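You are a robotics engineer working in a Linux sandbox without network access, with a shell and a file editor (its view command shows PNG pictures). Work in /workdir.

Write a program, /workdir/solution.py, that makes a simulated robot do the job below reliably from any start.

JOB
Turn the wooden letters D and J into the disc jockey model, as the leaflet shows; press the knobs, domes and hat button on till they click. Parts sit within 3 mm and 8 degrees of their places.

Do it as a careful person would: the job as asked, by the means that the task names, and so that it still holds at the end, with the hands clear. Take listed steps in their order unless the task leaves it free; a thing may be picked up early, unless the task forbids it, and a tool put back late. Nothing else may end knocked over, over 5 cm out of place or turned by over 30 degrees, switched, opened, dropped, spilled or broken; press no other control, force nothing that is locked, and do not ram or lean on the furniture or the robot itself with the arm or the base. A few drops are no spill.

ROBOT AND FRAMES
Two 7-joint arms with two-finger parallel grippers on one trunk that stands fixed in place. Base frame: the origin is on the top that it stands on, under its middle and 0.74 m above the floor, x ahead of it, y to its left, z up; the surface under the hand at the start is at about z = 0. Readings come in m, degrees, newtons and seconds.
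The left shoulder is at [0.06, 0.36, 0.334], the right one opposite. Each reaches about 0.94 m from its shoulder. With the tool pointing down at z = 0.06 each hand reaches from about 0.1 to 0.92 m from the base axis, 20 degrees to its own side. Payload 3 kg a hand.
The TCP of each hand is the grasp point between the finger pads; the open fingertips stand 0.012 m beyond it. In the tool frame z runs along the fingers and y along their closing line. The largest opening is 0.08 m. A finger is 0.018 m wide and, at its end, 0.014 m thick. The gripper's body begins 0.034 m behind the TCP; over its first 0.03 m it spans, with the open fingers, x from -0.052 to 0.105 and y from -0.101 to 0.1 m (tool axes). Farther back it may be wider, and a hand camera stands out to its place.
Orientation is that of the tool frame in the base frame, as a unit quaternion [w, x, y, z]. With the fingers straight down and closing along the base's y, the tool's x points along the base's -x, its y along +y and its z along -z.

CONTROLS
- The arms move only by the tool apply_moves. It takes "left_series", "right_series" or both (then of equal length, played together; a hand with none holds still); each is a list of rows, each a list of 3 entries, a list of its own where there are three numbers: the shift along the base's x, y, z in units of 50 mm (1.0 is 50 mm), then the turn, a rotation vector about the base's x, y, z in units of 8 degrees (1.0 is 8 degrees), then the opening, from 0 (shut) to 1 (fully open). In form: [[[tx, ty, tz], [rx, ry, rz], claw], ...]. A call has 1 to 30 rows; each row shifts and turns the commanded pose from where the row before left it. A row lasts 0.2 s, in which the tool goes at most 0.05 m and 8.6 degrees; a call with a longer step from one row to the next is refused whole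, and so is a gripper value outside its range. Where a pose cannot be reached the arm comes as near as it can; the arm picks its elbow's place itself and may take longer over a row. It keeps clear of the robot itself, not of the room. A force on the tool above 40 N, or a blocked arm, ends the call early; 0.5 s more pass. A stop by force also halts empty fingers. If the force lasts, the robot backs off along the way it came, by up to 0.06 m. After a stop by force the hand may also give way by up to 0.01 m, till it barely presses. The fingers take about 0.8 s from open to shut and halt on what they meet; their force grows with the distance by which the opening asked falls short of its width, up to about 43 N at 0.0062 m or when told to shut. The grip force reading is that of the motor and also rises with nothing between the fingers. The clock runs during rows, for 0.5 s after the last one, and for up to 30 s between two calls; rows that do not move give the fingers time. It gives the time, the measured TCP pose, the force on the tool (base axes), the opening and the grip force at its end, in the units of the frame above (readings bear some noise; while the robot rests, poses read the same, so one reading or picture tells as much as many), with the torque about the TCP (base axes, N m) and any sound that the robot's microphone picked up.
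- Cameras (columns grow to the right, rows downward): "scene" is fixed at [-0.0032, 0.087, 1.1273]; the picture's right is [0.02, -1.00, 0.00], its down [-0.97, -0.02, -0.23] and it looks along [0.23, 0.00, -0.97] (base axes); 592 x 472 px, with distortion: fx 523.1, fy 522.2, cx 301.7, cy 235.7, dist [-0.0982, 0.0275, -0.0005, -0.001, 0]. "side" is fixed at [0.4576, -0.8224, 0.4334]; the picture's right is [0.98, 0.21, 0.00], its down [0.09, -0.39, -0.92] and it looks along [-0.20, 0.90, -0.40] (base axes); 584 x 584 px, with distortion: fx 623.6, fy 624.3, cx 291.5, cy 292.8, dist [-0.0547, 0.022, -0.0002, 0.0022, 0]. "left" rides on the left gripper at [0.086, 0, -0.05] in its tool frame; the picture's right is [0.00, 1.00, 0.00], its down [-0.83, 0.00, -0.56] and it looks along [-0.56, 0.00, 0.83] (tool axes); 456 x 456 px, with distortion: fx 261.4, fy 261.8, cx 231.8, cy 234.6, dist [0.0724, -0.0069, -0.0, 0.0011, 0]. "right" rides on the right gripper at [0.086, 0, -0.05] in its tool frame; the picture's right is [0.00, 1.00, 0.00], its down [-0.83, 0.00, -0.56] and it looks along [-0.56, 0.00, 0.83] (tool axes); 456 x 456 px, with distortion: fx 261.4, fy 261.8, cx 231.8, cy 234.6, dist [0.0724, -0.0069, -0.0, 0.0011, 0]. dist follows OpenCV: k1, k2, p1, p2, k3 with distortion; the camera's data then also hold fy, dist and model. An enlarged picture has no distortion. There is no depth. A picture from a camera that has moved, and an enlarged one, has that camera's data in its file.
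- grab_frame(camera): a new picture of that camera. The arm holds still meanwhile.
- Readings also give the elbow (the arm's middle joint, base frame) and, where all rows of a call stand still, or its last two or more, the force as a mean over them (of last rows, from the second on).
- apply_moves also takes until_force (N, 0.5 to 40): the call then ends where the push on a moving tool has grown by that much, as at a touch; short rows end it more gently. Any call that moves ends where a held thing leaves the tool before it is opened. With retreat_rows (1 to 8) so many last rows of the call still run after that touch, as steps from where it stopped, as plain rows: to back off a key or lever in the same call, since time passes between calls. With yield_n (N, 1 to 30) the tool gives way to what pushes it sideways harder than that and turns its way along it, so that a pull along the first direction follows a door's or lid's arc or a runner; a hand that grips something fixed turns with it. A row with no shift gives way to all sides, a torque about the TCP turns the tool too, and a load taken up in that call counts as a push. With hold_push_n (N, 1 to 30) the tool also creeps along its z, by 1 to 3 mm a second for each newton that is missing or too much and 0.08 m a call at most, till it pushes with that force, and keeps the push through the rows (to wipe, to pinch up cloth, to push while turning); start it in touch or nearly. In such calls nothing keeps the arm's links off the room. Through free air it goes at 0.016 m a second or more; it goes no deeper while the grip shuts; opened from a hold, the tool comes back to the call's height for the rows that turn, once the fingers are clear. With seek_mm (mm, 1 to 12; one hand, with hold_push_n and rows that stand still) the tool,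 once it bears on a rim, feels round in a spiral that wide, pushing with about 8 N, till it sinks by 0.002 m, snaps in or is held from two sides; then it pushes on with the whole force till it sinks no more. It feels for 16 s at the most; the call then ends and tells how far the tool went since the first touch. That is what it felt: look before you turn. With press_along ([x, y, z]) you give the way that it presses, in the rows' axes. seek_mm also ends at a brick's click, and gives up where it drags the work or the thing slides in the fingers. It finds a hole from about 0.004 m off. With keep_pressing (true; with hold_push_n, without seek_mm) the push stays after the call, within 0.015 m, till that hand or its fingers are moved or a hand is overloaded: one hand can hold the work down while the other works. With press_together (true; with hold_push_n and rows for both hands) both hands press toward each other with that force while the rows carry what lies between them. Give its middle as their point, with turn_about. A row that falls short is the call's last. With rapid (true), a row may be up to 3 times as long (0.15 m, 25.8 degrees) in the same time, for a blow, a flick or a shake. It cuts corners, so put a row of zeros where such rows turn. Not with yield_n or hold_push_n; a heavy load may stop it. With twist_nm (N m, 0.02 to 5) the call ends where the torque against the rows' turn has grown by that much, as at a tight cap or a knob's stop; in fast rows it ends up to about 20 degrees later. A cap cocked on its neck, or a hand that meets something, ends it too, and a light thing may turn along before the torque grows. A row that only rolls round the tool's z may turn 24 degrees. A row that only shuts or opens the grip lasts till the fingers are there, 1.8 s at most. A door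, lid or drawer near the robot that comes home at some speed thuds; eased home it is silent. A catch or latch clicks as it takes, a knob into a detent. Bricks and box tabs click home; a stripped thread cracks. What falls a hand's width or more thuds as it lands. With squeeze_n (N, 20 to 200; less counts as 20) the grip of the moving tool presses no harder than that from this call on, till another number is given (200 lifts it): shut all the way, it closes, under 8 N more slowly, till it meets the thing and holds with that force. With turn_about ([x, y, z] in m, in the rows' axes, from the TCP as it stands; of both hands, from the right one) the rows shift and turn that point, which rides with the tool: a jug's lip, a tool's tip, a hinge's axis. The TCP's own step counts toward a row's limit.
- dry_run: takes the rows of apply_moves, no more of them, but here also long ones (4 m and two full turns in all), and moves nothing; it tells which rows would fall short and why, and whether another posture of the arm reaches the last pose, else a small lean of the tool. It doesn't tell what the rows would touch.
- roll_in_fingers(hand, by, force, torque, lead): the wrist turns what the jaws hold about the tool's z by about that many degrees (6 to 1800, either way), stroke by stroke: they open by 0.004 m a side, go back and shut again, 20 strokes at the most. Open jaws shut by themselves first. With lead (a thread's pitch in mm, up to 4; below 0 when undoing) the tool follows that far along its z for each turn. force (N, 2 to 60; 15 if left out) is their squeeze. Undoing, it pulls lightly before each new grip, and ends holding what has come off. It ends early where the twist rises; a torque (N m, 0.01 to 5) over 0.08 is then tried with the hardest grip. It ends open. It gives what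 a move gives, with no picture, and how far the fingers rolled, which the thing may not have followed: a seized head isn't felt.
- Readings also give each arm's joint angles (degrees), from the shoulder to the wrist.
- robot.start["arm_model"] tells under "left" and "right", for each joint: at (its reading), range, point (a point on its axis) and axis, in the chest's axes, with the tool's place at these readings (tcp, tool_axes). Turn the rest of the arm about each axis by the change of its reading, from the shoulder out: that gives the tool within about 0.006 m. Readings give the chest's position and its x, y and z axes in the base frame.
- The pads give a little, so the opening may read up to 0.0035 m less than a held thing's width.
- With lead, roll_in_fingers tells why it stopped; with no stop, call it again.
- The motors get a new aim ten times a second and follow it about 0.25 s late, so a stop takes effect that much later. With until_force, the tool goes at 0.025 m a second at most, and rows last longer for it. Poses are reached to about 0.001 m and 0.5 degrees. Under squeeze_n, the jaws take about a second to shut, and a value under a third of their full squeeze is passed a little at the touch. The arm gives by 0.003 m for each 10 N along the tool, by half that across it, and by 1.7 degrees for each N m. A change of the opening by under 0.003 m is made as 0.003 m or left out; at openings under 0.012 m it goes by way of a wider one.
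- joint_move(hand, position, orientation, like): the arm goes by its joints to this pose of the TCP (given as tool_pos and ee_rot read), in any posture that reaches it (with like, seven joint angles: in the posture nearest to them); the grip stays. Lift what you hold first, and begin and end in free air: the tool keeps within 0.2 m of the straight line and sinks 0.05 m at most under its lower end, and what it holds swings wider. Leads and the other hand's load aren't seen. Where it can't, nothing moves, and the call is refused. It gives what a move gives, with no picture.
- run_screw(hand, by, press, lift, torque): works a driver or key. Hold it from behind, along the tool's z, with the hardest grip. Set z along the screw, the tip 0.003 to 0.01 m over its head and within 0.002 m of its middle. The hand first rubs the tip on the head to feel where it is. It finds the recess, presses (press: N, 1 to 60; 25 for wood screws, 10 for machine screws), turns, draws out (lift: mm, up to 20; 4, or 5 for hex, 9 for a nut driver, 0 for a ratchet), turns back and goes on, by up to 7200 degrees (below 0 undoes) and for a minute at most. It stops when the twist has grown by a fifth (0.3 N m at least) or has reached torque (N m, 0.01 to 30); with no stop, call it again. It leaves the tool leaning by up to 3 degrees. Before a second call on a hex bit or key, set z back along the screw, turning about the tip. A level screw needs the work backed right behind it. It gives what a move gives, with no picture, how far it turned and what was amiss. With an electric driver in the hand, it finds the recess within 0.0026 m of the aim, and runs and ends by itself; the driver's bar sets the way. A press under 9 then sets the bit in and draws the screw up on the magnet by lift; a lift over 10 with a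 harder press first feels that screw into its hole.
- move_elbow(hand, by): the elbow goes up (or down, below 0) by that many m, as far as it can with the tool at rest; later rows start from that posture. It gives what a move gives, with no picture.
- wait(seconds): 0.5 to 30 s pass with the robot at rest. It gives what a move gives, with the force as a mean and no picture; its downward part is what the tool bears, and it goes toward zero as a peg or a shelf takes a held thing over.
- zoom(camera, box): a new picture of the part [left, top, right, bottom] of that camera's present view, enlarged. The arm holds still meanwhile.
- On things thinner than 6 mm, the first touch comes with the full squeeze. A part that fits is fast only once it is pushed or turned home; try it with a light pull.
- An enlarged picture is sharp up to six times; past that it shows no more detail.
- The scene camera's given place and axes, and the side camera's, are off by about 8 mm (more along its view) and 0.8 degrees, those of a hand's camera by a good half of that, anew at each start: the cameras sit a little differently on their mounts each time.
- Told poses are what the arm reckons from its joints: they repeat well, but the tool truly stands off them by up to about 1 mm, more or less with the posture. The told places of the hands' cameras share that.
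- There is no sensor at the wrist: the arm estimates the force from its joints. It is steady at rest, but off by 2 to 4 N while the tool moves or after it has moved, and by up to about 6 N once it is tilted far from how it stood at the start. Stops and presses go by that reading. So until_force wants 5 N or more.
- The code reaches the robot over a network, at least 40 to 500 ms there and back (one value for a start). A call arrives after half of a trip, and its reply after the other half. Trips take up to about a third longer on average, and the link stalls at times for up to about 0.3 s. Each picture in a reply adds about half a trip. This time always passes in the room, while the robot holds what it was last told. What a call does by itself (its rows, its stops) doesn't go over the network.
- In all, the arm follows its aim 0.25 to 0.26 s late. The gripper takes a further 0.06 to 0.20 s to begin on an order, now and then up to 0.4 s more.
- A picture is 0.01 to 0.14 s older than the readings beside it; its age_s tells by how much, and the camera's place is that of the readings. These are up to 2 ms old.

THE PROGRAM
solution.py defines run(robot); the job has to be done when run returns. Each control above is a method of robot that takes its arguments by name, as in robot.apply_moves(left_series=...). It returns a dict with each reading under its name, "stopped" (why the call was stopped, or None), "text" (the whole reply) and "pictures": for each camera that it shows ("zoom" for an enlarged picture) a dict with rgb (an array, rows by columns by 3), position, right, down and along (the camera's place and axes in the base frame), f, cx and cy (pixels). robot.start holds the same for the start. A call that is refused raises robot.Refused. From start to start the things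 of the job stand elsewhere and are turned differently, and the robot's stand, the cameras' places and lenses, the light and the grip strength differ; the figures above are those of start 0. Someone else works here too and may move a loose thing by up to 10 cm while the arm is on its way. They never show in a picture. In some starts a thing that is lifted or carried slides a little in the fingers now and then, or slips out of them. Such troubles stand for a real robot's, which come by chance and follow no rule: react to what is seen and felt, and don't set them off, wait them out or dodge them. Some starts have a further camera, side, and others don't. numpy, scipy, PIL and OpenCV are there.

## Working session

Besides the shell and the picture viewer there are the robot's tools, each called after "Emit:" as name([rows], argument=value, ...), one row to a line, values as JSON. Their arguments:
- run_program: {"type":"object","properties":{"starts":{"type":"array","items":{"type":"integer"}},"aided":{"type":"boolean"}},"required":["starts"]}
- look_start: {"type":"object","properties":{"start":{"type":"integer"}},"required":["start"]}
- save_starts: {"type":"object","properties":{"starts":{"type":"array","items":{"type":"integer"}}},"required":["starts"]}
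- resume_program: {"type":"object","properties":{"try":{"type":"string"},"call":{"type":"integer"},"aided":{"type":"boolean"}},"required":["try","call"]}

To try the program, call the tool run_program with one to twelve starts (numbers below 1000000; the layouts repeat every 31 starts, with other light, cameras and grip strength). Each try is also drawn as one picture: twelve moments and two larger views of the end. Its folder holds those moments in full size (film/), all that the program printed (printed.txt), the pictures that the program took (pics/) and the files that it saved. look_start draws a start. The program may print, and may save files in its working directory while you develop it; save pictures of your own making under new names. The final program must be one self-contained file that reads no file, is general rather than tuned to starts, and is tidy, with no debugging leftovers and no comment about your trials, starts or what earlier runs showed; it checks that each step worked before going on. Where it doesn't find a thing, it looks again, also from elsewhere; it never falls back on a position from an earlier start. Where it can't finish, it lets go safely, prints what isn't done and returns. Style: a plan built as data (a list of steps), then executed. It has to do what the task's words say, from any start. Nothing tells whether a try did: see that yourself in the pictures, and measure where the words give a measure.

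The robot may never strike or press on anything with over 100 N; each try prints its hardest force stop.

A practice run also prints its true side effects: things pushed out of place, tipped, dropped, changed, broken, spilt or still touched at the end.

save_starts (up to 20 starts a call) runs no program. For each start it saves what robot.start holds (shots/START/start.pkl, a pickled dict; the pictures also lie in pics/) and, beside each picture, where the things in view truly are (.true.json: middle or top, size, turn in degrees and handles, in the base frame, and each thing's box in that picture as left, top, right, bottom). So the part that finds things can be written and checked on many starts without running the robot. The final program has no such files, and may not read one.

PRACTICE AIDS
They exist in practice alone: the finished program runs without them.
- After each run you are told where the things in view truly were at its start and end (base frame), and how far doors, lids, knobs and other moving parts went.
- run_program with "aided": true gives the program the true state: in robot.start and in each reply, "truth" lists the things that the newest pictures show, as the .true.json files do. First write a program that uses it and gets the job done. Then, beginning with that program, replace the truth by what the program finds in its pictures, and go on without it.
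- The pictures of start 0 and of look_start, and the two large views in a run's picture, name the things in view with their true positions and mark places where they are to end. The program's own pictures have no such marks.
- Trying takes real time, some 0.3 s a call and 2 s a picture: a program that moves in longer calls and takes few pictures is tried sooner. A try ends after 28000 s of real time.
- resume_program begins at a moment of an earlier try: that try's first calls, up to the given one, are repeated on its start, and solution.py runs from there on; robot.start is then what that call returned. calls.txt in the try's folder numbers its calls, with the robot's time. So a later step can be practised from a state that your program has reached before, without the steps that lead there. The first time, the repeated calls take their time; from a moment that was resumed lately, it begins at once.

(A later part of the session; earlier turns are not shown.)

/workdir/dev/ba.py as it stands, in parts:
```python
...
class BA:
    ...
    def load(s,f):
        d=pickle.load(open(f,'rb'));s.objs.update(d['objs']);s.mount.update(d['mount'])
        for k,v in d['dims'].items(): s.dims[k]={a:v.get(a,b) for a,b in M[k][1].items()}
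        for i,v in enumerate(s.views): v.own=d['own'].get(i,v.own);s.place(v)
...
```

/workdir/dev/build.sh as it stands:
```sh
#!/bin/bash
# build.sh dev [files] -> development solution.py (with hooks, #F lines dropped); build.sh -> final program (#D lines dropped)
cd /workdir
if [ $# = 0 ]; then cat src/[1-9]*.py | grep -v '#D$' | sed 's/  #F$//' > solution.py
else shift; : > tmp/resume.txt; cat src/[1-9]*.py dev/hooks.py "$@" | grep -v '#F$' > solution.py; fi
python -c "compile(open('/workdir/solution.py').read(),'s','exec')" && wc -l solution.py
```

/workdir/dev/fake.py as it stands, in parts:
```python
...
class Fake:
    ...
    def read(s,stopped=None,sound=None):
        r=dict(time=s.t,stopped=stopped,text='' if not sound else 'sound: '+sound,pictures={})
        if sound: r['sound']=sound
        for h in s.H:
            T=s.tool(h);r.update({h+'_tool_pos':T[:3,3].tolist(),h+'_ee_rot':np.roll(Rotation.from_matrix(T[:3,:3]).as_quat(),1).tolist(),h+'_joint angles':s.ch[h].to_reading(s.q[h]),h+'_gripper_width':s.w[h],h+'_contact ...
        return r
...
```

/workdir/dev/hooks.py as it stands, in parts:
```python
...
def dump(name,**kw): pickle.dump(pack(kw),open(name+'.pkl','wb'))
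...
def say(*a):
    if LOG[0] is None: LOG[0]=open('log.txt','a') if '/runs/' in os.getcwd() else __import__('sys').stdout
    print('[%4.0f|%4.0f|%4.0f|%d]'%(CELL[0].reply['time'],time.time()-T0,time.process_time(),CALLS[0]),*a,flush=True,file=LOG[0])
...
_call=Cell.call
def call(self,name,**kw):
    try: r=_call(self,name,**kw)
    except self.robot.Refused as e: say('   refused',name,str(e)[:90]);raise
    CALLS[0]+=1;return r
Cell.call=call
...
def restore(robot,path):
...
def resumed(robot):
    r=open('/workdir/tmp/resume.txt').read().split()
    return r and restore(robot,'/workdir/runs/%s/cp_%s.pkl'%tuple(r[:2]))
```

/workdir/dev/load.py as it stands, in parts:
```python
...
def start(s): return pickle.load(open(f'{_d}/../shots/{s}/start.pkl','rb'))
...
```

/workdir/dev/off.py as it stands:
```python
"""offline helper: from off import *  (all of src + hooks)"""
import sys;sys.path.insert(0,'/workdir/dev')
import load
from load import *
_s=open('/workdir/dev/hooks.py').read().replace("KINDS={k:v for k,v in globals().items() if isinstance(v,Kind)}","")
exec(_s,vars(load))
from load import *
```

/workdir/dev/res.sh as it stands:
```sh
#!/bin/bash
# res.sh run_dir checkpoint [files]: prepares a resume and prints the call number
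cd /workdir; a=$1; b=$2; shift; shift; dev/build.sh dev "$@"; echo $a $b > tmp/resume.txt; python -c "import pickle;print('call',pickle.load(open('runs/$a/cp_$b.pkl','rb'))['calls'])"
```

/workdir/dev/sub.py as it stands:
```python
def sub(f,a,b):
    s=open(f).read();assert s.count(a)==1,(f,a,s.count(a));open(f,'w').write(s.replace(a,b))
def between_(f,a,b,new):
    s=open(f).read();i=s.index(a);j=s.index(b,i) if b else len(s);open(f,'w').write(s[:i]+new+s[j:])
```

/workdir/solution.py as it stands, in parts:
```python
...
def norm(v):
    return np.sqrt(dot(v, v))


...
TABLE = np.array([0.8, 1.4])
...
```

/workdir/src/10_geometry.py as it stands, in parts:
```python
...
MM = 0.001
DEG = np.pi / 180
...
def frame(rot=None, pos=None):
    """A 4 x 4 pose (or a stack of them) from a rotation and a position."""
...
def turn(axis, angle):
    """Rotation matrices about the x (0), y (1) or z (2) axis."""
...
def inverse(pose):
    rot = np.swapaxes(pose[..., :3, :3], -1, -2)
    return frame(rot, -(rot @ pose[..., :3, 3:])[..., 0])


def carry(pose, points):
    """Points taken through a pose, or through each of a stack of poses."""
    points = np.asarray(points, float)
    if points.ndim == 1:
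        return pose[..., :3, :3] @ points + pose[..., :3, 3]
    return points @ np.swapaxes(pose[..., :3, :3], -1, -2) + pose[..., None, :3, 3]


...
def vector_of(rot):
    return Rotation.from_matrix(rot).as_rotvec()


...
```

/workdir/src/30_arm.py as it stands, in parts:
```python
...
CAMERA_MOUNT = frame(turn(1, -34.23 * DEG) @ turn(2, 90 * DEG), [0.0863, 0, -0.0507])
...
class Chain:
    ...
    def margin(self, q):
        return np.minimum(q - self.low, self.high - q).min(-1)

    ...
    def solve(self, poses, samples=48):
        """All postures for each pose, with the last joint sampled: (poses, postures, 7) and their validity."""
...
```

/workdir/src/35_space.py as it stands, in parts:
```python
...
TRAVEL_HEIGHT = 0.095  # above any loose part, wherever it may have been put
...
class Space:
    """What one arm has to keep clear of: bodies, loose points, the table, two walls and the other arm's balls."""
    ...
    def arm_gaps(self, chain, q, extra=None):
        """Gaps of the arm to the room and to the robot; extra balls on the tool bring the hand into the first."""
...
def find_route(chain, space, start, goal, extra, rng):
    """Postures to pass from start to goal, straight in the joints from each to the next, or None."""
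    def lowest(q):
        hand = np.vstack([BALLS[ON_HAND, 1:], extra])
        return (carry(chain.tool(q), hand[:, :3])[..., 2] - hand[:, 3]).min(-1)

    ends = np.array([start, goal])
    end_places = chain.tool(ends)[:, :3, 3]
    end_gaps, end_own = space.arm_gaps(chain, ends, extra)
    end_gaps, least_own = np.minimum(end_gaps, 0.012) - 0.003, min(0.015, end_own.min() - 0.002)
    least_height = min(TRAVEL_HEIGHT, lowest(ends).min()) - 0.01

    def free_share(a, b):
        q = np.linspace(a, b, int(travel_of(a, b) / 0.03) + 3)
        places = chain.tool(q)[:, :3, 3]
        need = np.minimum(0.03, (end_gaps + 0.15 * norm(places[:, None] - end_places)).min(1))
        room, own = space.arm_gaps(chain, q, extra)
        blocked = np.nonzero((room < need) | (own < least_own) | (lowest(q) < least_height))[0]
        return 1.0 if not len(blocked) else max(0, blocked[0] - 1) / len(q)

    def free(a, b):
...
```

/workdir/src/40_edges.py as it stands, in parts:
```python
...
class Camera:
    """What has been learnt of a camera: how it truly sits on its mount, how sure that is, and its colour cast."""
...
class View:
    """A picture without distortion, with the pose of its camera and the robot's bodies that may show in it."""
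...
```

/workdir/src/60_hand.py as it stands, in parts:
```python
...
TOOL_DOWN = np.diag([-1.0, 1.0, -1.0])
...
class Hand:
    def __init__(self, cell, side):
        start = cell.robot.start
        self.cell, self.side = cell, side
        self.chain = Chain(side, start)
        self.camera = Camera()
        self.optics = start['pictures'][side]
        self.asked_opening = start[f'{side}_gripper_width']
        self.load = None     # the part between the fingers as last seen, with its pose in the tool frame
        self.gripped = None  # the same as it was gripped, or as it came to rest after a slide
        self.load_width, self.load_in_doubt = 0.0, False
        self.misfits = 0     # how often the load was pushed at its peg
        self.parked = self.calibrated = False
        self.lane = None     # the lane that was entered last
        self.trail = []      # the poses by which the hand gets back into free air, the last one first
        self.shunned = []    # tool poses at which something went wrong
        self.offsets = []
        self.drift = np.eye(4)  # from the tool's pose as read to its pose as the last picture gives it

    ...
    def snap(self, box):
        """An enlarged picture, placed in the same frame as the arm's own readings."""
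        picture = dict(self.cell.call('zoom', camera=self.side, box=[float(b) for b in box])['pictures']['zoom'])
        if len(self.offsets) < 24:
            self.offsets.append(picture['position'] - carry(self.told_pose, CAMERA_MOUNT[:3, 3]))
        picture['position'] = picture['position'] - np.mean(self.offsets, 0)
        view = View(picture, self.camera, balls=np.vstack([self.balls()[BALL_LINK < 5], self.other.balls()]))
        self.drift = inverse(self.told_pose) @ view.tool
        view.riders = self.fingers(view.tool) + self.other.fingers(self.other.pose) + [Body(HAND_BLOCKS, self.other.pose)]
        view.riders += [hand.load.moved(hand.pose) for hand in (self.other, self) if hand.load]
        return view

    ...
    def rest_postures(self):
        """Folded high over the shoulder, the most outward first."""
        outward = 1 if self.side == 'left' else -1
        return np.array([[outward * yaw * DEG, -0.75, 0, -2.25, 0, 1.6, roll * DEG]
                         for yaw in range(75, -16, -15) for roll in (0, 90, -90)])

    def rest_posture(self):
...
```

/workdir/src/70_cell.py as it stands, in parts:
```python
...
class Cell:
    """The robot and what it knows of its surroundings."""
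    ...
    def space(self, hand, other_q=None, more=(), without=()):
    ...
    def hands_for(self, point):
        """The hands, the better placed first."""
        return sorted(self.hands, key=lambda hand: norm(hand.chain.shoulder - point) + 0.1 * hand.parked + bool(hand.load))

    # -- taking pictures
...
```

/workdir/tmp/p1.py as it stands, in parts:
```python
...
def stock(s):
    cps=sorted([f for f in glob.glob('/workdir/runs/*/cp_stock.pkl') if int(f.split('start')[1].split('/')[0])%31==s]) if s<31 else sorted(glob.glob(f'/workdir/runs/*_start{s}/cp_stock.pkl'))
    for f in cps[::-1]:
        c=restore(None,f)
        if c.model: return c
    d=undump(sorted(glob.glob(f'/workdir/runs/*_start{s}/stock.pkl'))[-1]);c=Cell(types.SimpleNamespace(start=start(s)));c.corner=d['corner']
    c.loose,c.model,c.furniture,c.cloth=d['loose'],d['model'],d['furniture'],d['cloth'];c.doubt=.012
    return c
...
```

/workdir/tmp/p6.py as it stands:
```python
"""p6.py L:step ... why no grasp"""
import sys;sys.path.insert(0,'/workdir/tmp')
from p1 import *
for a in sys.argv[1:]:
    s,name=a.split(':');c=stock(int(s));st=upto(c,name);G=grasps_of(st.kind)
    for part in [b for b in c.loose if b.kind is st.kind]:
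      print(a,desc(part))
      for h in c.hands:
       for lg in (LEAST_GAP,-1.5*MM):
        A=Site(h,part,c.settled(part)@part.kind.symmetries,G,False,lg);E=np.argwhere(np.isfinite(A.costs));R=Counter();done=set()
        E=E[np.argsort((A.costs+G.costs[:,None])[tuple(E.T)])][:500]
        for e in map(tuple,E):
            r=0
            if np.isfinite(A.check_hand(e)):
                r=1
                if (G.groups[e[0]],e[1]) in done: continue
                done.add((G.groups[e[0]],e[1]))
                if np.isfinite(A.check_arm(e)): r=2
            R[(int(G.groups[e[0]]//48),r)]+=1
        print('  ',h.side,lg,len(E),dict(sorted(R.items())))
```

```bash
cd /workdir; cat > tmp/q5.py <<'E'
import sys;sys.path.insert(0,'/workdir/tmp')
from p1 import *
for s in range(34):
    st=start(s);o=''
    for side in ('left','right'):
        T=frame(Rotation.from_quat(np.roll(st[side+'_ee_rot'],-1)).as_matrix(),st[side+'_tool_pos']);v=View(st['pictures'][side],Camera())
        D=inverse(T@CAMERA_MOUNT)@v.told;o+=' | %s %s f %.0f %s'%(((inverse(T)@v.told)[:3,3]/MM).round(1),(vector_of(D[:3,:3])/DEG).round(2),v.focal[0],v.size)
    print(s,o)
for f in sorted(glob.glob('/workdir/runs/0[23]*/cp_stock.pkl')):
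    d=pickle.load(open(f,'rb'));print(f.split('/')[3],[(np.array(h['offsets']).mean(0)/MM).round(1) for h in d['hands']],[(np.array(h['offsets']).std(0)/MM).round(1) for h in d['hands']])
E
python tmp/q5.py
```

```text
0  | [ 85.5   0.4 -50.8] [-0.04  0.08  0.04] f 261 [456 456] | [ 86.1  -0.9 -50.9] [-0.05  0.09  0.01] f 261 [456 456]
1  | [ 86.1   0.7 -50.6] [-0.1  -0.03  0.15] f 261 [456 456] | [ 85.7  -0.5 -50.9] [-0.11  0.    0.18] f 261 [456 456]
2  | [ 86.8  -0.6 -50.9] [ 0.02 -0.08  0.11] f 261 [456 456] | [ 86.9   0.8 -50.9] [-0.07 -0.08  0.13] f 261 [456 456]
3  | [ 87.4   0.3 -50.5] [ 0.02  0.02 -0.1 ] f 261 [456 456] | [ 86.1   0.9 -51. ] [ 0.04  0.06 -0.14] f 261 [456 456]
4  | [ 86.7  -0.6 -50.7] [-0.03 -0.06  0.08] f 261 [456 456] | [ 86.8   0.2 -50.7] [-0.   -0.06  0.05] f 261 [456 456]
5  | [ 85.8   0.5 -50.5] [-0.02 -0.   -0.08] f 261 [456 456] | [ 85.6  -0.5 -50.8] [-0.05  0.06 -0.15] f 261 [456 456]
6  | [ 86.4  -0.7 -50.6] [0.01 0.03 0.07] f 261 [456 456] | [ 86.8   0.4 -50.9] [0.06 0.01 0.04] f 261 [456 456]
7  | [ 85.3  -0.2 -50.5] [-0.01 -0.04 -0.03] f 261 [456 456] | [ 86.6  -0.9 -51. ] [ 0.01 -0.03 -0.04] f 261 [456 456]
8  | [ 85.4   0.3 -50.4] [ 0.01 -0.12  0.11] f 261 [456 456] | [ 85.8  -1.1 -51.1] [-0.01 -0.05 -0.  ] f 261 [456 456]
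9  | [ 86.4  -1.2 -50.4] [-0.04  0.01 -0.  ] f 261 [456 456] | [ 87.5  -0.3 -51.1] [ 0.09  0.   -0.01] f 261 [456 456]
10  | [ 85.4   0.4 -50.5] [-0.01  0.02  0.02] f 261 [456 456] | [ 86.2  -0.9 -50.7] [-0.04 -0.01  0.04] f 261 [456 456]
11  | [ 86.6   0.8 -50.5] [ 0.08 -0.04 -0.02] f 261 [456 456] | [ 85.7   0.3 -50.7] [0.12 0.   0.05] f 261 [456 456]
12  | [ 82.2  -1.3 -45.1] [-0.01 -0.07 -0.  ] f 261 [456 456] | [ 87.5  -0.  -50.7] [-0.04 -0.08  0.  ] f 261 [456 456]
13  | [ 85.8  -0.8 -50.7] [ 0.   -0.02  0.02] f 261 [456 456] | [ 87.3  -0.5 -51. ] [ 0.01  0.04 -0.03] f 261 [456 456]
14  | [ 85.5   0.8 -50.6] [ 0.01 -0.01 -0.03] f 261 [456 456] | [ 85.   -0.7 -50.9] [ 0.03 -0.01 -0.05] f 261 [456 456]
15  | [ 85.9   0.7 -50.5] [ 0.09  0.06 -0.05] f 261 [456 456] | [ 85.2  -0.2 -50.9] [0.07 0.02 0.01] f 261 [456 456]
16  | [ 87.3  -0.3 -50.6] [-0.01 -0.05  0.03] f 261 [456 456] | [ 86.7   1.  -50.9] [-0.02 -0.02 -0.  ] f 261 [456 456]
17  | [ 85.3   0.4 -50.7] [-0.11 -0.1   0.04] f 261 [456 456] | [ 85.3  -1.1 -50.9] [ 0.01 -0.05  0.  ] f 261 [456 456]
18  | [ 87.   -0.4 -50.5] [ 0.05 -0.05  0.06] f 261 [456 456] | [ 86.1   0.8 -50.7] [0.01 0.01 0.01] f 261 [456 456]
19  | [ 85.2  -0.4 -50.5] [0.   0.02 0.01] f 261 [456 456] | [ 86.7  -0.9 -50.9] [ 0.06 -0.05  0.03] f 261 [456 456]
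20  | [ 85.3   0.3 -50.6] [-0.01 -0.1  -0.07] f 261 [456 456] | [ 86.1  -0.8 -50.8] [-0.01 -0.09 -0.06] f 261 [456 456]
21  | [ 86.5   0.9 -50.7] [ 0.03  0.03 -0.04] f 261 [456 456] | [ 84.9   0.  -50.9] [ 0.01  0.02 -0.04] f 261 [456 456]
22  | [ 86.    0.4 -50.6] [ 0.03  0.04 -0.08] f 261 [456 456] | [ 85.6  -0.2 -51.1] [ 0.05  0.03 -0.02] f 261 [456 456]
23  | [ 86.1  -1.1 -50.6] [ 0.03  0.04 -0.04] f 261 [456 456] | [ 87.6   0.2 -50.8] [ 0.08  0.04 -0.04] f 261 [456 456]
24  | [ 85.7   1.1 -50.6] [-0.    0.03 -0.06] f 261 [456 456] | [ 83.4  -0.2 -48.2] [ 0.    0.05 -0.09] f 261 [456 456]
25  | [ 85.1   0.6 -50.5] [-0.08  0.03  0.06] f 261 [456 456] | [ 86.   -1.1 -50.8] [-0.13  0.03 -0.01] f 261 [456 456]
26  | [ 85.4  -0.2 -50.7] [-0.03 -0.03 -0.09] f 261 [456 456] | [ 86.5  -0.9 -50.5] [-0.04 -0.04 -0.07] f 261 [456 456]
27  | [ 85.3  -0.8 -50.6] [-0.01  0.   -0.07] f 261 [456 456] | [ 86.7  -1.  -50.9] [-0.06 -0.01 -0.04] f 261 [456 456]
28  | [ 85.2   0.1 -50.6] [0.03 0.02 0.06] f 261 [456 456] | [ 86.6  -0.9 -50.7] [0.02 0.06 0.03] f 261 [456 456]
29  | [ 86.2  -0.9 -50.3] [-0.07  0.02 -0.06] f 261 [456 456] | [ 87.    0.2 -50.8] [-0.1   0.04 -0.05] f 261 [456 456]
30  | [ 86.9   0.7 -50.4] [ 0.03 -0.02 -0.02] f 261 [456 456] | [ 85.6   0.9 -51.2] [ 0.05 -0.08 -0.03] f 261 [456 456]
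31  | [ 85.4   0.8 -50.8] [-0.02 -0.07  0.14] f 261 [456 456] | [ 85.4  -0.9 -51.1] [-0.01 -0.06  0.1 ] f 261 [456 456]
32  | [ 87.   -0.7 -50.5] [-0.08  0.08  0.07] f 261 [456 456] | [ 86.9   1.  -50.7] [-0.08  0.09  0.08] f 261 [456 456]
33  | [ 85.8   0.8 -50.8] [ 0.1  -0.01 -0.07] f 261 [456 456] | [ 85.5  -0.2 -51. ] [ 0.08 -0.02 -0.05] f 261 [456 456]
027_start10 [array([ 1. ,  0.1, -0.1]), array([ 0.3, -0.9,  0.2])] [array([0.2, 0.5, 0.3]), array([0.2, 0.4, 0.2])]
028_start15 [array([ 0.3,  0.8, -0.1]), array([ 0.9, -0.4,  0.1])] [array([0.3, 0.3, 0.1]), array([0.3, 0.2, 0.2])]
028_start16 [array([-0.9, -0.5, -0.1]), array([-0.3,  1.4,  0.3])] [array([0.3, 0.3, 0.2]), array([0.6, 1. , 0.2])]
028_start17 [array([ 0.9,  0.4, -0.1]), array([ 0.4, -1. ,  0.3])] [array([0.4, 0.2, 0.2]), array([0.5, 0.3, 0.2])]
028_start18 [array([-0.9, -0.4, -0.1]), array([0.1, 1. , 0.1])] [array([0.4, 0.2, 0.2]), array([0.3, 0.2, 0.2])]
028_start19 [array([ 1.1, -0.3, -0. ]), array([-0.5, -1. ,  0.3])] [array([0.3, 0.1, 0.3]), array([0.3, 0.1, 0.2])]
028_start20 [array([ 1. ,  0.2, -0.1]), array([ 0.2, -0.9,  0.2])] [array([0.3, 0.2, 0.1]), array([0.2, 0.2, 0.2])]
028_start22 [array([ 0. ,  0.6, -0.2]), array([ 0.7, -0.1,  0.1])] [array([0.2, 0.2, 0.1]), array([0.2, 0.2, 0.2])]
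028_start23 [array([-0.1, -1.1, -0.1]), array([-1. ,  0.2,  0.2])] [array([0.3, 0.3, 0.1]), array([0.4, 0.4, 0.2])]
029_start1 [array([ 0.3,  0.8, -0.1]), array([ 0.7, -0.5,  0.2])] [array([0.2, 0.1, 0.1]), array([0.2, 0.1, 0.1])]
029_start12 [array([ 0.4, -2.3, -6. ]), array([-1.3, -0.1,  0.1])] [array([2.9, 1.7, 1.2]), array([0.3, 0.2, 0.1])]
029_start24 [array([ 0.4,  1. , -0.1]), array([ 1.2,  0.2, -2.9])] [array([0.2, 0.1, 0.1]), array([1.4, 0.8, 0.7])]
029_start25 [array([ 1. ,  0.3, -0.1]), array([ 0.3, -1.1,  0.3])] [array([0.3, 0.2, 0.1]), array([0.3, 0.2, 0.2])]
029_start26 [array([ 0.8, -0.2,  0. ]), array([-0.1, -0.7,  0.2])] [array([0.2, 0.2, 0.2]), array([0.2, 0.3, 0.2])]
029_start28 [array([ 0.9, -0.1, -0.2]), array([-0. , -0.6,  0.3])] [array([0.3, 0.1, 0.1]), array([0.3, 0.8, 0.4])]
029_start29 [array([-0. , -0.7, -0.2]), array([-0.7,  0.1,  0. ])] [array([0.3, 0.2, 0.2]), array([0.2, 0.2, 0.1])]
029_start30 [array([-0.6,  0.7, -0.1]), array([0.6, 0.7, 0.3])] [array([0.3, 0.1, 0.2]), array([0.5, 0.4, 0.2])]
029_start5 [array([ 0.5,  0.7, -0.2]), array([ 0.9, -0.4,  0.1])] [array([0.3, 0.3, 0.1]), array([0.4, 0.2, 0.1])]
030_start31 [array([ 0.7,  0.8, -0.1]), array([ 0.9, -0.9,  0.5])] [array([0.3, 0.2, 0.2]), array([0.6, 0.3, 0.4])]
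030_start32 [array([-0.6, -0.5,  0.1]), array([-0.4,  1.3,  0.1])] [array([0.4, 0.3, 0.6]), array([0.3, 0.7, 0.2])]
030_start37 [array([-0.7,  0.7, -0.1]), array([0.8, 0.7, 0.3])] [array([0.2, 0.2, 0.1]), array([0.3, 0.2, 0.2])]
030_start38 [array([ 0.3, -0.8, -0. ]), array([-0.8, -0.2, -0.1])] [array([0.2, 0.1, 0.1]), array([0.3, 0.2, 0.2])]
030_start39 [array([ 0.3,  0.9, -0.3]), array([ 0.7, -0.6,  0.2])] [array([0.2, 0.3, 0.3]), array([0.2, 0.3, 0.1])]
030_start42 [array([-1.1, -0.4,  0. ]), array([-0.2,  1.2,  0.2])] [array([0.3, 0.2, 0.2]), array([0.3, 0.4, 0.4])]
030_start47 [array([ 0.8,  0.4, -0.1]), array([ 0.4, -0.8,  0.1])] [array([0.2, 0.3, 0.2]), array([0.2, 0.3, 0.3])]
030_start57 [array([-0.7,  0.7, -0.1]), array([1. , 0.7, 0.2])] [array([0.3, 0.2, 0.1]), array([0.2, 0.4, 0.1])]
```

```bash
cd /workdir; cat > /tmp/ed.py <<'E'
from sub import *
f='src/60_hand.py'
sub(f,"""        self.offsets = []
""","""        self.offsets = []    # of the camera's told place from the tool's, in the base frame
        height = (self.optics['position'] - carry(self.told_pose, CAMERA_MOUNT[:3, 3]))[2]
        self.inset = height / self.optics['along'][2] if abs(height) > 0.7 * MM else 0  # the same, along its view
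""")
sub(f,"""        if len(self.offsets) < 24:
""","""        picture['position'] = picture['position'] - self.inset * np.array(picture['along'])
        if len(self.offsets) < 24:
""")
E
PYTHONPATH=dev python /tmp/ed.py; python - <<'E'
import sys;sys.path.insert(0,'/workdir/tmp')
from p1 import *
for s in (0,12,24): print([h.inset for h in Cell(types.SimpleNamespace(start=start(s))).hands])
E
cat tmp/pl/*.txt
```

```text
[0, 0]
[np.float64(0.006773920406435284), 0]
[0, np.float64(0.003023705853894603)]
layout 0 219s
  desk top | (256,403,14.6)y90 l 3.6 w54 45/45 8s
  right record | DRAG (34,499,3.6)y94 l 7.0 w0 45/45 | (-44,520,3.6)y94 l 3.0 w42 45/45 63s
  reaching arm | DRAG (206,-285,11.5)y-89 r 4.8 w0 45/45 | (185,-208,11.5)y-89 l 3.7 w10 15/15 7s
  raised arm | DRAG (486,-144,8.1)y-124^91 r 2.7 w0 15/15 | (517,-260,8.1)y-124^91 l 4.3 w10 0/90 6s
  hat button | (264,-65,7.6)y168^89 l 5.2 w15 15/15 | (480,-320,7.5)y-150^90 r 2.0 w15 45/45 9s
  left speaker | (390,457,41.1)y105 l 4.5 w44 15/15 | (400,0,35.0)y60 r 1.6 w40 0/0 29s
  right speaker | (442,350,38.7)y-103^9 l 4.6 w44 9/0 | (400,0,35.0)y-120 r 1.8 w40 15/15 48s
layout 1 224s
  mixer | (76,191,9.9)y33 r 4.7 w28 15/15 | (380,180,16.5)y120 l 0.9 w48 0/0 68s
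  raised arm | DRAG (220,-44,7.5)y-174^90 l 1.5 w0 0/0 | (181,-34,7.5)y-174^90 l 5.8 w13 4/4 | (387,280,8.3)y101^90 l 2.9 w10 45/45 20s
  J head | (186,-244,28.9)y-67 r 4.7 w20 45/45 73s
```

```bash
cd /workdir; grep -E "^\[.*\] (==|TROUBLE|take|drag|review|END|   refused|   dry)" runs/030_start38/log.txt | cut -c1-250 | awk '/TROUBLE/{n++} n<5' | tail -42; for s in 31 32 37 39 42 47 57; do echo "--- $s"; grep -E "TROUBLE" runs/030_start$s/log.txt | grep -v "slipped out" | cut -c1-190 | head -12; done
```

```text
[ 160| 223|  49|100] == left desk leg 0
[ 160| 226|  52|100] take LEG(372,241,36.6)y-95 left cost 0.76 w 24 lean 15/15
[ 194| 266|  53|125] == right desk leg 0
[ 194| 271|  55|125] take LEG(542,183,30.1)y-87 left cost 0.85 w 24 lean 0/0
[ 227| 311|  56|151] == desk top 0
[ 227| 318|  61|151] take DESK(305,253,14.8)y-90 right cost 1.59 w 54 lean 0/0
[ 271| 368|  63|182] == left record 0
[ 271| 372|  67|182] take RECORD(397,403,4.6)y178^3 left cost 1.09 w 42 lean 0/0
[ 308| 417|  68|209] == right record 0
[ 308| 419|  70|209] take RECORD(194,21,4.4)y-126 left cost 1.07 w 42 lean 0/0
[ 335| 458|  71|234] == mixer 0
[ 335| 463|  74|234] take MIXER(244,107,16.7)y38 right cost 0.89 w 48 lean 0/0
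[ 365| 498|  76|256] TROUBLE mixer Setback('the model is not where it was') 
[ 365| 498|  76|256] == mixer 1
[ 367| 501|  76|258] review [ 0.287 -0.076  0.   ]
[ 401| 575|  86|269]    refused joint_move it found no way there; nothing moved
[ 407| 585|  86|272]    dry every row is in reach 0.637011334332362 [-0.45 -0.7   1.56 -2.75  1.15  2.36  1.72]
[ 417| 606|  86|283] == rear knob 0
[ 417| 613|  92|283] take KNOB(222,259,14.1)y39 right cost 1.10 w 14 lean 15/15
[ 455| 676|  94|311] == front knob 0
[ 455| 679|  96|311] take KNOB(282,363,7.8)y120 right cost 1.13 w 14 lean 15/15
[ 491| 750|  97|339] == front knob 1
[ 503| 774|  98|350] == trousers 0
[ 503| 799| 121|350] take TROUSER(468,-505,11.9)y-13^90 right cost 4.55 w 38 lean 0/0
[ 560| 869| 122|373] == trousers 1
[ 560| 869| 122|373] review [0.324 0.282 0.   ]
[ 578| 889| 125|383] take TROUSER(323,282,18.3)y120^90 left cost 1.69 w 38 lean 45/45
[ 613| 947| 126|408] == shirt 0
[ 613| 957| 136|408] take SHIRT(240,-355,29.9)y-90 left cost 2.13 w 72 lean 15/15
[ 625| 967| 136|409]    refused joint_move it found no way there; nothing moved
[ 625| 968| 136|409]    refused joint_move it found no way there; nothing moved
[ 644| 991| 140|416]    refused joint_move it found no way there; nothing moved
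[ 644| 991| 140|416]    refused joint_move it found no way there; nothing moved
[ 644| 991| 140|416] TROUBLE shirt NoWay('the left arm finds no way there') 
[ 644| 991| 140|416] == shirt 1
[ 644|1008| 154|416] take SHIRT(240,-355,29.9)y-90 left cost 4.07 w 72 lean 15/15
[ 668|1034| 159|419] TROUBLE shirt Setback('the left arm was stopped on its way: stopped (right hand): the arm was blocked; the commanded pose is now the measured one') 
[ 668|1034| 159|419] == shirt 2
[ 668|1034| 159|419] review [-0.27   0.067  0.   ]
[ 678|1044| 159|426] TROUBLE shirt ValueError('negative dimensions are not allowed') Traceback (most recent call last):
[ 678|1044| 159|426] == shirt 3
[ 678|1044| 159|426] review [-0.437  0.188  0.   ]
--- 31
[1059|1695| 256|596] TROUBLE reaching arm NoWay('the left arm finds no way there') 
[1080|1735| 258|603] TROUBLE reaching arm NoWay('the left arm finds no way there') 
[1934|3257| 487|998] TROUBLE hat button Setback('the left hand met something') 
[2276|3775| 541|1149] TROUBLE hat button Setback('the right hand met something') 
[2791|4607| 620|1411] TROUBLE hat button Setback('the part is not where it was') 
[2849|4682| 638|1434] TROUBLE hat button Setback('the left hand met something') 
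[3197|5192| 682|1598] TROUBLE hat button NoWay('the right arm finds no way there') 
[3314|5491| 688|1650] TROUBLE hat button Setback('the part does not go home') 
--- 32
[ 460| 664| 138|273] TROUBLE mixer Setback('the part is not where it was') 
[1278|2338| 401|772] TROUBLE right speaker NoWay('the left arm finds no way there') 
--- 37
[ 568| 796| 107|320] TROUBLE front knob Setback('the part is not where it was') 
[ 972|1639| 226|564] TROUBLE headphones Setback('the part is not where it was') 
[1049|1885| 307|583] TROUBLE headphones NoWay('the left arm finds no way there') 
--- 39
[ 289| 404|  88|149] TROUBLE right desk leg Setback('the model is not where it was') 
[ 373| 516|  96|191] TROUBLE desk top NoWay('the left arm finds no way there') 
[ 393| 559| 105|195] TROUBLE desk top NoWay('the left arm finds no way there') 
[ 405| 582| 107|198] TROUBLE desk top NoWay('the left arm finds no way there') 
[ 418| 605| 117|199] TROUBLE desk top NoWay('the left arm finds no way there') 
[ 422| 616| 119|200] TROUBLE desk top NoWay('the left arm finds no way there') 
[ 454| 676| 137|205] TROUBLE desk top NoWay('the left arm finds no way there') 
[ 519| 809| 165|246] TROUBLE right record Setback('there is no way to take the part') 
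[ 552| 861| 187|252] TROUBLE right record Setback('there is no way to take the part') 
[1632|2581| 415|996] TROUBLE right record Setback('there is no way to take the part') 
[1720|2701| 428|1052] TROUBLE right record Setback('there is no way to take the part') 
--- 42
[ 558| 854| 116|361] TROUBLE shirt NoWay('the left arm finds no way there') 
[1091|1873| 243|664] TROUBLE right speaker Setback('the part is not where it was') 
--- 47
[1431|2689| 384|749] TROUBLE left record Setback('the right arm was stopped on its way: stopped (right hand): the held thing left the tool; the commanded pose is now the measured one') 
[2606|5510|1616|1270] TROUBLE right speaker NoWay('the left arm finds no way there') 
--- 57
[1480|2687| 569|703] TROUBLE J head NoWay('the left arm finds no way there') 
```

```bash
cd /workdir; cat > /tmp/ed.py <<'E'
from sub import *
f='src/35_space.py'
sub(f,"""    least_height = min(TRAVEL_HEIGHT, lowest(ends).min()) - 0.01
""","""    least_height = min(TRAVEL_HEIGHT, lowest(ends).min()) - 0.01
    near_corner = np.minimum([0.1, space.corner[1] - TABLE[1] + 0.15], end_places[:, :2].min(0) - 0.04)
""")
sub(f,"""        blocked = np.nonzero((room < need) | (own < least_own) | (lowest(q) < least_height))[0]
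""","""        strays = (lowest(q) < least_height) | np.any(places[:, :2] < near_corner, 1)
        blocked = np.nonzero((room < need) | (own < least_own) | strays)[0]
""")
sub(f,'''    """Postures to pass from start to goal, straight in the joints from each to the next, or None."""''',
'''    """Postures to pass from start to goal over the table, straight in the joints from each to the next, or None."""''')
f='src/60_hand.py'
sub(f,'''        """Folded high over the shoulder, the most outward first."""
        outward = 1 if self.side == 'left' else -1
        return np.array([[outward * yaw * DEG, -0.75, 0, -2.25, 0, 1.6, roll * DEG]
                         for yaw in range(75, -16, -15) for roll in (0, 90, -90)])
''','''        """Folded high over the shoulder, the most outward first; a load stays over the table."""
        outward = 1 if self.side == 'left' else -1
        return np.array([[outward * yaw * DEG, -0.75, 0, -2.25, 0, 1.6, roll * DEG]
                         for yaw in range(15 if self.load else 75, -16, -15) for roll in (0, 90, -90)])
''')
f='src/70_cell.py'
sub(f,"""        return sorted(self.hands, key=lambda hand: norm(hand.chain.shoulder - point) + 0.1 * hand.parked + bool(hand.load))
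""","""        return sorted(self.hands, key=lambda hand: norm(hand.chain.shoulder - point) + 0.1 * hand.parked - bool(hand.load))
""")
f='dev/hooks.py'
sub(f,"""    try: r=_call(self,name,**kw)
    except self.robot.Refused as e: say('   refused',name,str(e)[:90]);raise
""","""    def note(ok):
        if name=='joint_move': pickle.dump(dict(kw,ok=ok,before=before,after={h.side:h.q for h in self.hands},opening={h.side:h.opening for h in self.hands},t=self.reply['time']),open('moves.pkl','ab'))
    before={h.side:h.q for h in self.hands}
    try: r=_call(self,name,**kw)
    except self.robot.Refused as e: say('   refused',name,str(e)[:90]);note(False);raise
    note(True)
""")
sub(f,"""    r=open('/workdir/tmp/resume.txt').read().split()
    return r and restore(robot,'/workdir/runs/%s/cp_%s.pkl'%tuple(r[:2]))
""","""    return RESUME and restore(robot,'/workdir/runs/%s/cp_%s.pkl'%RESUME)
RESUME=None
""")
sub('dev/build.sh',": > tmp/resume.txt; ","")
sub('dev/res.sh',"echo $a $b > tmp/resume.txt;","echo \"RESUME=('$a','$b')\" >> solution.py;")
E
PYTHONPATH=dev python /tmp/ed.py; sleep 420; cat tmp/pl/*.txt
```

```text
layout 0 219s
  desk top | (256,403,14.6)y90 l 3.6 w54 45/45 8s
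  right record | DRAG (34,499,3.6)y94 l 7.0 w0 45/45 | (-44,520,3.6)y94 l 3.0 w42 45/45 63s
  reaching arm | DRAG (206,-285,11.5)y-89 r 4.8 w0 45/45 | (185,-208,11.5)y-89 l 3.7 w10 15/15 7s
  raised arm | DRAG (486,-144,8.1)y-124^91 r 2.7 w0 15/15 | (517,-260,8.1)y-124^91 l 4.3 w10 0/90 6s
  hat button | (264,-65,7.6)y168^89 l 5.2 w15 15/15 | (480,-320,7.5)y-150^90 r 2.0 w15 45/45 9s
  left speaker | (390,457,41.1)y105 l 4.5 w44 15/15 | (400,0,35.0)y60 r 1.6 w40 0/0 29s
  right speaker | (442,350,38.7)y-103^9 l 4.6 w44 9/0 | (400,0,35.0)y-120 r 1.8 w40 15/15 48s
layout 2 114s
  desk top | (255,402,14.1)y-90 l 3.5 w54 45/45 7s
  reaching arm | (206,-286,12.2)y-90 l 3.6 w10 30/30 3s
  raised arm | (118,-96,7.9)y-75^90 l 6.2 w13 4/4 | (380,447,14.3)y-169^90 l 3.0 w10 45/45 20s
  right speaker | (423,181,35.3)y-67 l 4.6 w44 15/15 | (500,420,35.0)y60 l 1.3 w40 30/30 21s
layout 4 217s
  reaching arm | DRAG (254,-456,12.6)y168 r 4.0 w0 30/30 | (264,-418,12.6)y168 l 3.4 w10 30/30 23s
  raised arm | (76,-152,7.7)y-173^89 l 9.3 w13 49/34 | (426,284,14.3)y131^90 l 4.1 w10 45/45 52s
  headphones | (361,-299,17.2)y-51^95 l 5.9 w12 10/10 | (536,258,11.0)y120^95 r 2.5 w68 20/75 59s
layout 6 138s
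  raised arm | DRAG (529,-255,7.9)y-157^90 r 0.6 w0 0/0 | (559,-307,7.9)y-157^90 r 6.7 w13 4/4 | (186,124,8.3)y131^90 r 3.7 w10 45/45 23s
  headphones | (400,-403,20.4)y-161^79 l 6.0 w68 26/10 | (384,502,11.0)y120^95 l 2.4 w68 35/60 67s
layout 1 224s
  mixer | (76,191,9.9)y33 r 4.7 w28 15/15 | (380,180,16.5)y120 l 0.9 w48 0/0 68s
  raised arm | DRAG (220,-44,7.5)y-174^90 l 1.5 w0 0/0 | (181,-34,7.5)y-174^90 l 5.8 w13 4/4 | (387,280,8.3)y101^90 l 2.9 w10 45/45 20s
  J head | (186,-244,28.9)y-67 r 4.7 w20 45/45 73s
layout 3 201s
  right recordMISSING
  J head | (421,-425,9.9)y-13^90 r 6.7 w12 0/15 | (286,357,16.0)y90^90 l 1.7 w46 45/45 96s
  right speaker | (540,314,34.4)y-86 l 5.0 w40 0/0 | (340,-260,41.0)y30 l 1.4 w40 30/30 75s
layout 5 185s
  mixer | (104,570,10.7)y-28 l 4.2 w48 15/15 3s
  raised arm | (503,-256,8.3)y-93^90 r 7.0 w10 0/0 | (384,-74,14.3)y-41^90 r 3.8 w10 45/45 21s
  headphones | (524,-192,10.7)y63^94 r 3.9 w68 20/75 4s
  left speaker | (319,591,34.3)y88 l 3.5 w44 45/45 19s
  right speaker | DRAG (201,288,39.2)y-3^10 l 6.5 w0 45/45 | (191,271,39.2)y-3^10 r 6.1 w44 39/30 | (340,-160,41.0)y120 l 1.5 w40 30/30 107s
```

```bash
cd /workdir; sleep 570; cat tmp/pl/*.txt | grep -c layout
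```

```text
16
```

```bash
cd /workdir; sleep 570; cat tmp/pl/*.txt | grep -c layout
```

```text
22
```

```bash
cd /workdir; sleep 570; cat tmp/pl/a.txt | sed -n '/layout 8 /,$p'; cat tmp/pl/b.txt | sed -n '/layout 7 /,$p'
```

```text
layout 8 159s
  right record TIGHT NONE (197,341,4.7)y-92 19s
  mixer | (191,633,14.4)y-100^9 l 5.5 w28 6/15 | (380,-60,16.5)y90 r 0.9 w48 0/0 43s
  trousers | (535,-96,11.9)y95^90 r 5.1 w38 15/15 | (560,-185,12.0)y180^90 r 2.0 w38 45/45 41s
  raised arm | DRAG (88,115,8.9)y-82^90 l 8.7 w0 30/30 | (45,158,8.9)y-82^90 r 7.2 w13 11/11 | (554,-184,8.3)y-49^90 l 3.1 w10 45/45 24s
  right speaker | (570,529,35.0)y-124 l 4.6 w44 0/0 | (340,-80,41.0)y30 r 1.4 w40 30/30 4s
layout 10 30s
  left desk legMISSING
  right desk legMISSING
  desk topMISSING
  left recordMISSING
  right recordMISSING
  mixerMISSING
  rear knobMISSING
  front knobMISSING
  trousersMISSING
  shirtMISSING
  reaching armMISSING
layout 12 356s
  desk top | DRAG (254,403,11.1)y90^179 l 3.5 w0 45/45 | DRAG (254,443,11.1)y90^179 l 3.5 w0 30/30 | DRAG (271,453,11.1)y90^179 l 2.6 w0 30/30 TIGHT NONE (291,459,11.1)y90^179 52s
  left record | (173,434,15.2)y1^4 l 4.1 w42 56/60 4s
  right record | DRAG (476,514,3.4)y-5^5 l 0.4 w0 0/0 | (446,566,3.4)y-5^5 l 1.5 w42 5/0 2s
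  reaching arm | DRAG (214,-330,11.1)y71^14 l 4.0 w0 30/30 | DRAG (200,-344,11.1)y71^14 l 4.6 w0 30/30 | DRAG (195,-363,11.1)y71^14 l 4.4 w0 30/30 TIGHT NONE (205,-346,11.1)y71^14 172s
  raised arm | DRAG (520,-207,8.8)y-172^90 r 0.6 w0 0/0 | (540,-241,8.8)y-172^90 l 6.9 w13 11/5 | (383,447,14.3)y161^90 l 2.9 w10 45/45 57s
layout 14 85s
  trousers | (474,8,12.1)y177^91 l 6.0 w56 15/15 | (300,485,18.0)y0^90 l 1.8 w38 45/45 45s
  right speaker | (462,223,34.8)y-3 l 4.5 w40 0/0 | (340,-140,41.0)y30 l 1.5 w40 30/30 11s
layout 16 344s
  mixer | (422,162,10.6)y106 r 5.7 w28 0/0 | (400,-20,10.5)y-150 r 1.8 w48 15/15 66s
  reaching arm | (272,-309,12.4)y-127 l 5.4 w16 0/0 | (406,-20,6.5)y90 r 1.8 w10 0/0 24s
  raised arm | DRAG (381,-351,8.3)y161^90 r 1.5 w0 0/0 | (501,-351,8.3)y161^90 r 6.2 w13 11/11 | (400,-27,8.3)y169^90 l 2.9 w10 45/45 41s
  headphones | (482,-198,15.9)y25^92 r 6.8 w6 5/5 | (344,-200,17.0)y90^95 l 2.6 w68 20/75 75s
  hat button | DRAG (93,-40,6.4)y60 l 3.8 w0 30/30 | (179,-90,6.4)y60 r 1.3 w15 15/15 2s
  right speaker | (530,524,35.0)y14 l 7.1 w40 0/0 | (420,-20,35.0)y-90 l 4.2 w40 45/45 101s
layout 18 77s
  reaching arm | (151,-221,6.6)y171 r 7.4 w10 45/45 | (360,-214,12.5)y180 r 1.6 w10 0/0 17s
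  raised arm | (438,-10,7.9)y-158^89 l 6.8 w13 19/26 | (263,487,14.3)y161^90 l 2.9 w10 45/45 25s
  headphones | (456,-130,16.1)y171^94 l 5.5 w68 5/90 4s
layout 20 294s
  desk top | DRAG (255,401,13.9)y90 l 5.6 w0 45/45 | (255,341,13.9)y90 r 4.4 w54 30/30 41s
  front knob TIGHT NONE (77,233,7.5)y-119 108s
  raised arm TIGHT NONE (621,-206,8.8)y114^90 4s
  hat button | DRAG (257,-335,7.6)y166^89 r 6.1 w0 30/30 | (277,-330,7.6)y166^89 l 5.9 w15 15/15 | (320,-180,13.5)y0^90 l 2.3 w15 15/75 66s
  right dome | DRAG (171,442,18.6)y-119 l 6.6 w0 45/45 | (223,472,18.6)y-119 l 2.3 w24 30/30 12s
layout 22 116s
  headphones | (378,-508,16.5)y161^95 r 6.0 w68 10/10 | (282,164,17.0)y-30^95 r 2.8 w68 35/60 51s
layout 24 110s
  right record | DRAG (185,388,4.1)y-146 l 6.1 w0 46/46 | (242,444,4.1)y-146 l 3.1 w42 30/30 32s
  front knob | (258,76,6.5)y178^90 r 9.1 w14 0/0 | (280,280,13.0)y-60^90 l 5.8 w14 45/30 | (400,280,13.5)y60 l 0.7 w14 0/0 30s
  reaching arm | DRAG (240,-426,11.6)y-13 r 4.4 w0 45/45 | (240,-406,11.6)y-13 l 3.3 w10 30/30 5s
/workdir/dev/../src/78_moves.py:174: RuntimeWarning: invalid value encountered in multiply
  points = [place + (0.2 - trace_body(part, place + 0.2 * UP, -UP[None])[0][0]) * UP
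layout 26 177s
  desk top | DRAG (254,352,14.2)y90 l 5.2 w0 45/45 | (264,335,14.2)y90 r 3.2 w54 30/30 39s
  right record | (163,489,4.6)y135^3 l 3.6 w42 45/45 2s
  mixer | (227,484,10.4)y19 l 7.0 w28 15/15 | (380,-80,10.5)y30 r 0.9 w48 0/0 36s
  reaching arm | DRAG (205,-336,13.2)y-90 r 6.4 w0 45/45 | (216,-374,13.2)y-90 l 3.5 w10 30/30 19s
  raised arm | DRAG (472,-205,7.6)y-89^91 r 3.4 w0 19/19 | (452,-239,7.6)y-89^91 l 4.6 w10 0/90 19s
  headphones | DRAG (523,-236,10.4)y74^95 r 1.7 w0 0/0 | (544,-313,10.4)y74^95 l 2.9 w68 20/75 4s
layout 7 247s
  trousers | (468,-505,11.9)y-13^90 r 4.5 w38 0/0 | (324,282,18.0)y120^90 l 1.7 w38 45/45 26s
  reaching arm | (255,-435,12.6)y-90 r 3.7 w10 30/30 2s
  raised arm | DRAG (572,-311,7.6)y164^89 r 2.3 w0 15/15 | (530,-354,7.6)y164^89 r 6.2 w10 0/0 | (267,177,14.3)y71^90 l 2.9 w10 45/45 23s
  headphones | (353,-305,16.9)y-53^95 r 6.0 w12 10/10 | (282,156,17.0)y-150^95 l 2.6 w68 35/60 74s
  right speaker | (474,46,35.1)y-178 r 4.9 w40 0/0 | (280,160,41.0)y-30 l 1.4 w40 30/30 71s
layout 9 82s
  mixer | (209,276,10.3)y-85 r 4.1 w48 45/45 7s
  raised arm | (182,-59,7.7)y-131^90 l 6.3 w10 0/0 | (264,74,14.3)y41^90 l 2.9 w10 45/45 28s
layout 11 118s
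  raised arm | DRAG (409,-186,8.7)y19^89 r 1.2 w0 0/0 | (428,-181,8.7)y19^89 l 7.6 w13 11/11 | (384,286,14.3)y-41^90 l 4.1 w10 45/45 17s
  right speaker | (142,90,34.5)y111 r 5.1 w44 15/15 | (380,240,41.0)y0 l 1.4 w40 30/30 63s
layout 13 143s
  right record TIGHT NONE (46,495,3.8)y66 37s
  mixer | DRAG (440,394,16.7)y-27 l 3.2 w0 0/0 | (343,420,16.7)y-27 l 1.7 w48 15/15 4s
  shirt | DRAG (177,-280,11.5)y85^90 r 4.5 w0 45/45 | (177,-200,11.5)y85^90 l 5.0 w72 15/15 | (424,-23,12.0)y-120^90 l 1.8 w72 30/60 69s
  raised arm | (333,-46,7.9)y-130^89 l 3.8 w10 0/90 1s
  headphones | (514,-356,9.5)y38^94 r 3.6 w68 5/90 1s
layout 15 75s
  raised arm | (241,141,8.7)y102^89 l 6.1 w13 19/19 | (166,-116,8.3)y131^90 r 2.9 w10 45/45 18s
layout 17 145s
  raised arm | (367,96,8.3)y-30^90 l 10.1 w13 4/4 | (357,-33,14.3)y19^90 r 6.8 w10 45/29 | (359,-40,26.2)y180^16 r 1.4 w18 1/15 56s
  right dome TIGHT NONE (196,383,15.3)y-29^17 47s
layout 19 38s
  right record | DRAG (523,143,3.2)y94^4 l 0.4 w0 0/0 | (557,163,3.2)y94^4 l 1.4 w42 4/0 3s
layout 21 100s
  right recordMISSING
  raised arm | (477,-321,8.1)y-18^90 l 7.8 w13 4/4 | (160,-133,8.3)y-11^90 r 3.6 w10 45/45 52s
  headphones | (421,-318,20.7)y-122^78 r 4.3 w68 6/75 2s
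layout 23 147s
  desk top | DRAG (253,399,14.2)y-89 l 3.5 w0 45/45 | (264,438,14.2)y-89 l 6.8 w54 0/0 46s
  reaching arm | (205,-286,12.6)y-90 l 3.8 w10 30/30 2s
  headphones | (407,-170,15.4)y6^91 r 4.4 w68 17/75 3s
  right speaker | (198,557,35.4)y-165 l 5.2 w40 30/30 | (480,420,35.0)y120 l 1.5 w40 30/30 66s
Traceback (most recent call last):
  File "/workdir/tmp/p1.py", line 45, in <module>
    c.model.append(st.body(c.model[0]))
                           ~~~~~~~^^^
IndexError: list index out of range
```

```bash
cd /workdir; cat > tmp/q6.py <<'E'
import sys;sys.path.insert(0,'/workdir/tmp')
from p1 import *
c=stock(13);h=c.hands[0];ch=h.chain
sp=Space([],np.array([[9.,9,9]]),np.array([9,9,0]),np.array([[9.,0,0,0]]))
print(np.degrees(ch.low).round(),np.degrees(ch.high).round())
for r in (.12,.135,.16,.19):
  for roll in (0,180):
    o=''
    for lean in (0,15,30,45,52,60):
        best=None
        for yaw in range(-60,61,15):
            R=turn(2,yaw*DEG)@turn(1,lean*DEG)@TOOL_DOWN@turn(2,roll*DEG)
            P=frame(R,[ch.shoulder[0]+r,ch.shoulder[1],.012])
            q,v=ch.solve(P[None],96);q=q[v]
            if len(q):
                own=sp.arm_gaps(ch,q)[1];m=ch.margin(q);k=np.argmax(np.minimum(own-.008,.25*m))
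                s=min(own[k]-.008,.25*m[k])
                if best is None or s>best[0]: best=(s,own[k],m[k],yaw,q[k])
        o+=' | %d: '%lean+('--' if best is None else 'own %.0f m %.0f y%d'%(best[1]/MM,best[2]/DEG,best[3]))
    print(r,'cam', 'in ' if roll==0 else 'out',o)
E
python tmp/q6.py; python tmp/p6.py '13:right record' '17:right dome' '20:front knob' '8:right record' '20:raised arm'
```

```text
[-164.  -99. -164. -174. -164.    1. -119.] [164.  99. 164.  -6. 164. 213. 209.]
0.12 cam in   | 0: own -37 m 3 y45 | 15: own -24 m 10 y-45 | 30: own -13 m 5 y45 | 45: own -4 m 3 y-45 | 52: own 4 m 9 y-15 | 60: own 14 m 11 y0
0.12 cam out  | 0: own -31 m 2 y-30 | 15: own -15 m 8 y30 | 30: own 1 m 7 y30 | 45: own 15 m 4 y0 | 52: own 14 m 9 y0 | 60: own 14 m 15 y0
0.135 cam in   | 0: own -26 m 4 y-45 | 15: own -13 m 12 y-45 | 30: own -1 m 6 y-45 | 45: own 9 m 5 y30 | 52: own 19 m 11 y-15 | 60: own 28 m 22 y0
0.135 cam out  | 0: own -17 m 5 y30 | 15: own -1 m 13 y-30 | 30: own 15 m 7 y-30 | 45: own 29 m 6 y0 | 52: own 28 m 16 y0 | 60: own 28 m 19 y0
0.16 cam in   | 0: own -5 m 7 y45 | 15: own 7 m 11 y-45 | 30: own 19 m 6 y-45 | 45: own 34 m 11 y30 | 52: own 44 m 18 y-15 | 60: own 52 m 18 y0
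0.16 cam out  | 0: own 7 m 6 y-30 | 15: own 23 m 15 y-30 | 30: own 39 m 8 y0 | 45: own 53 m 12 y0 | 52: own 52 m 15 y0 | 60: own 52 m 21 y0
0.19 cam in   | 0: own 21 m 12 y45 | 15: own 33 m 16 y-45 | 30: own 45 m 8 y-45 | 45: own 64 m 15 y-30 | 52: own 74 m 20 y-15 | 60: own 81 m 26 y0
0.19 cam out  | 0: own 36 m 11 y30 | 15: own 52 m 10 y-30 | 30: own 68 m 12 y0 | 45: own 82 m 20 y0 | 52: own 82 m 20 y0 | 60: own 81 m 20 y0
13:right record RECORD(233,364,10.2)y-148
   left 0.0008 500 {(0, 0): 161, (0, 1): 90, (0, 2): 14}
   left -0.0015 500 {(0, 0): 52, (0, 1): 122, (0, 2): 16}
   right 0.0008 500 {(0, 0): 174, (0, 1): 72}
   right -0.0015 500 {(0, 0): 94, (0, 1): 90, (0, 2): 4}
17:right dome DOME(295,444,18.7)y-4
   left 0.0008 500 {(0, 0): 18, (0, 1): 24, (0, 2): 118}
   left -0.0015 500 {(0, 0): 24, (0, 1): 20, (0, 2): 132}
   right 0.0008 294 {(0, 0): 78, (0, 1): 42}
   right -0.0015 500 {(0, 0): 142, (0, 1): 44}
20:front knob KNOB(77,233,7.5)y-119
   left 0.0008 500 {(0, 0): 172, (0, 1): 54}
   left -0.0015 500 {(0, 0): 92, (0, 1): 50}
   right 0.0008 500 {(0, 0): 217, (0, 1): 34}
   right -0.0015 500 {(0, 0): 122, (0, 1): 38}
8:right record RECORD(411,620,10.1)y140^4
   left 0.0008 500 {(0, 2): 142}
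   left -0.0015 500 {(0, 2): 138}
   right 0.0008 0 {}
   right -0.0015 0 {}
20:raised arm RAISED_(621,-206,8.8)y114^90
   left 0.0008 28 {(1, 0): 28}
   left -0.0015 37 {(1, 0): 37}
   right 0.0008 72 {(1, 0): 72}
   right -0.0015 96 {(1, 0): 96}
```

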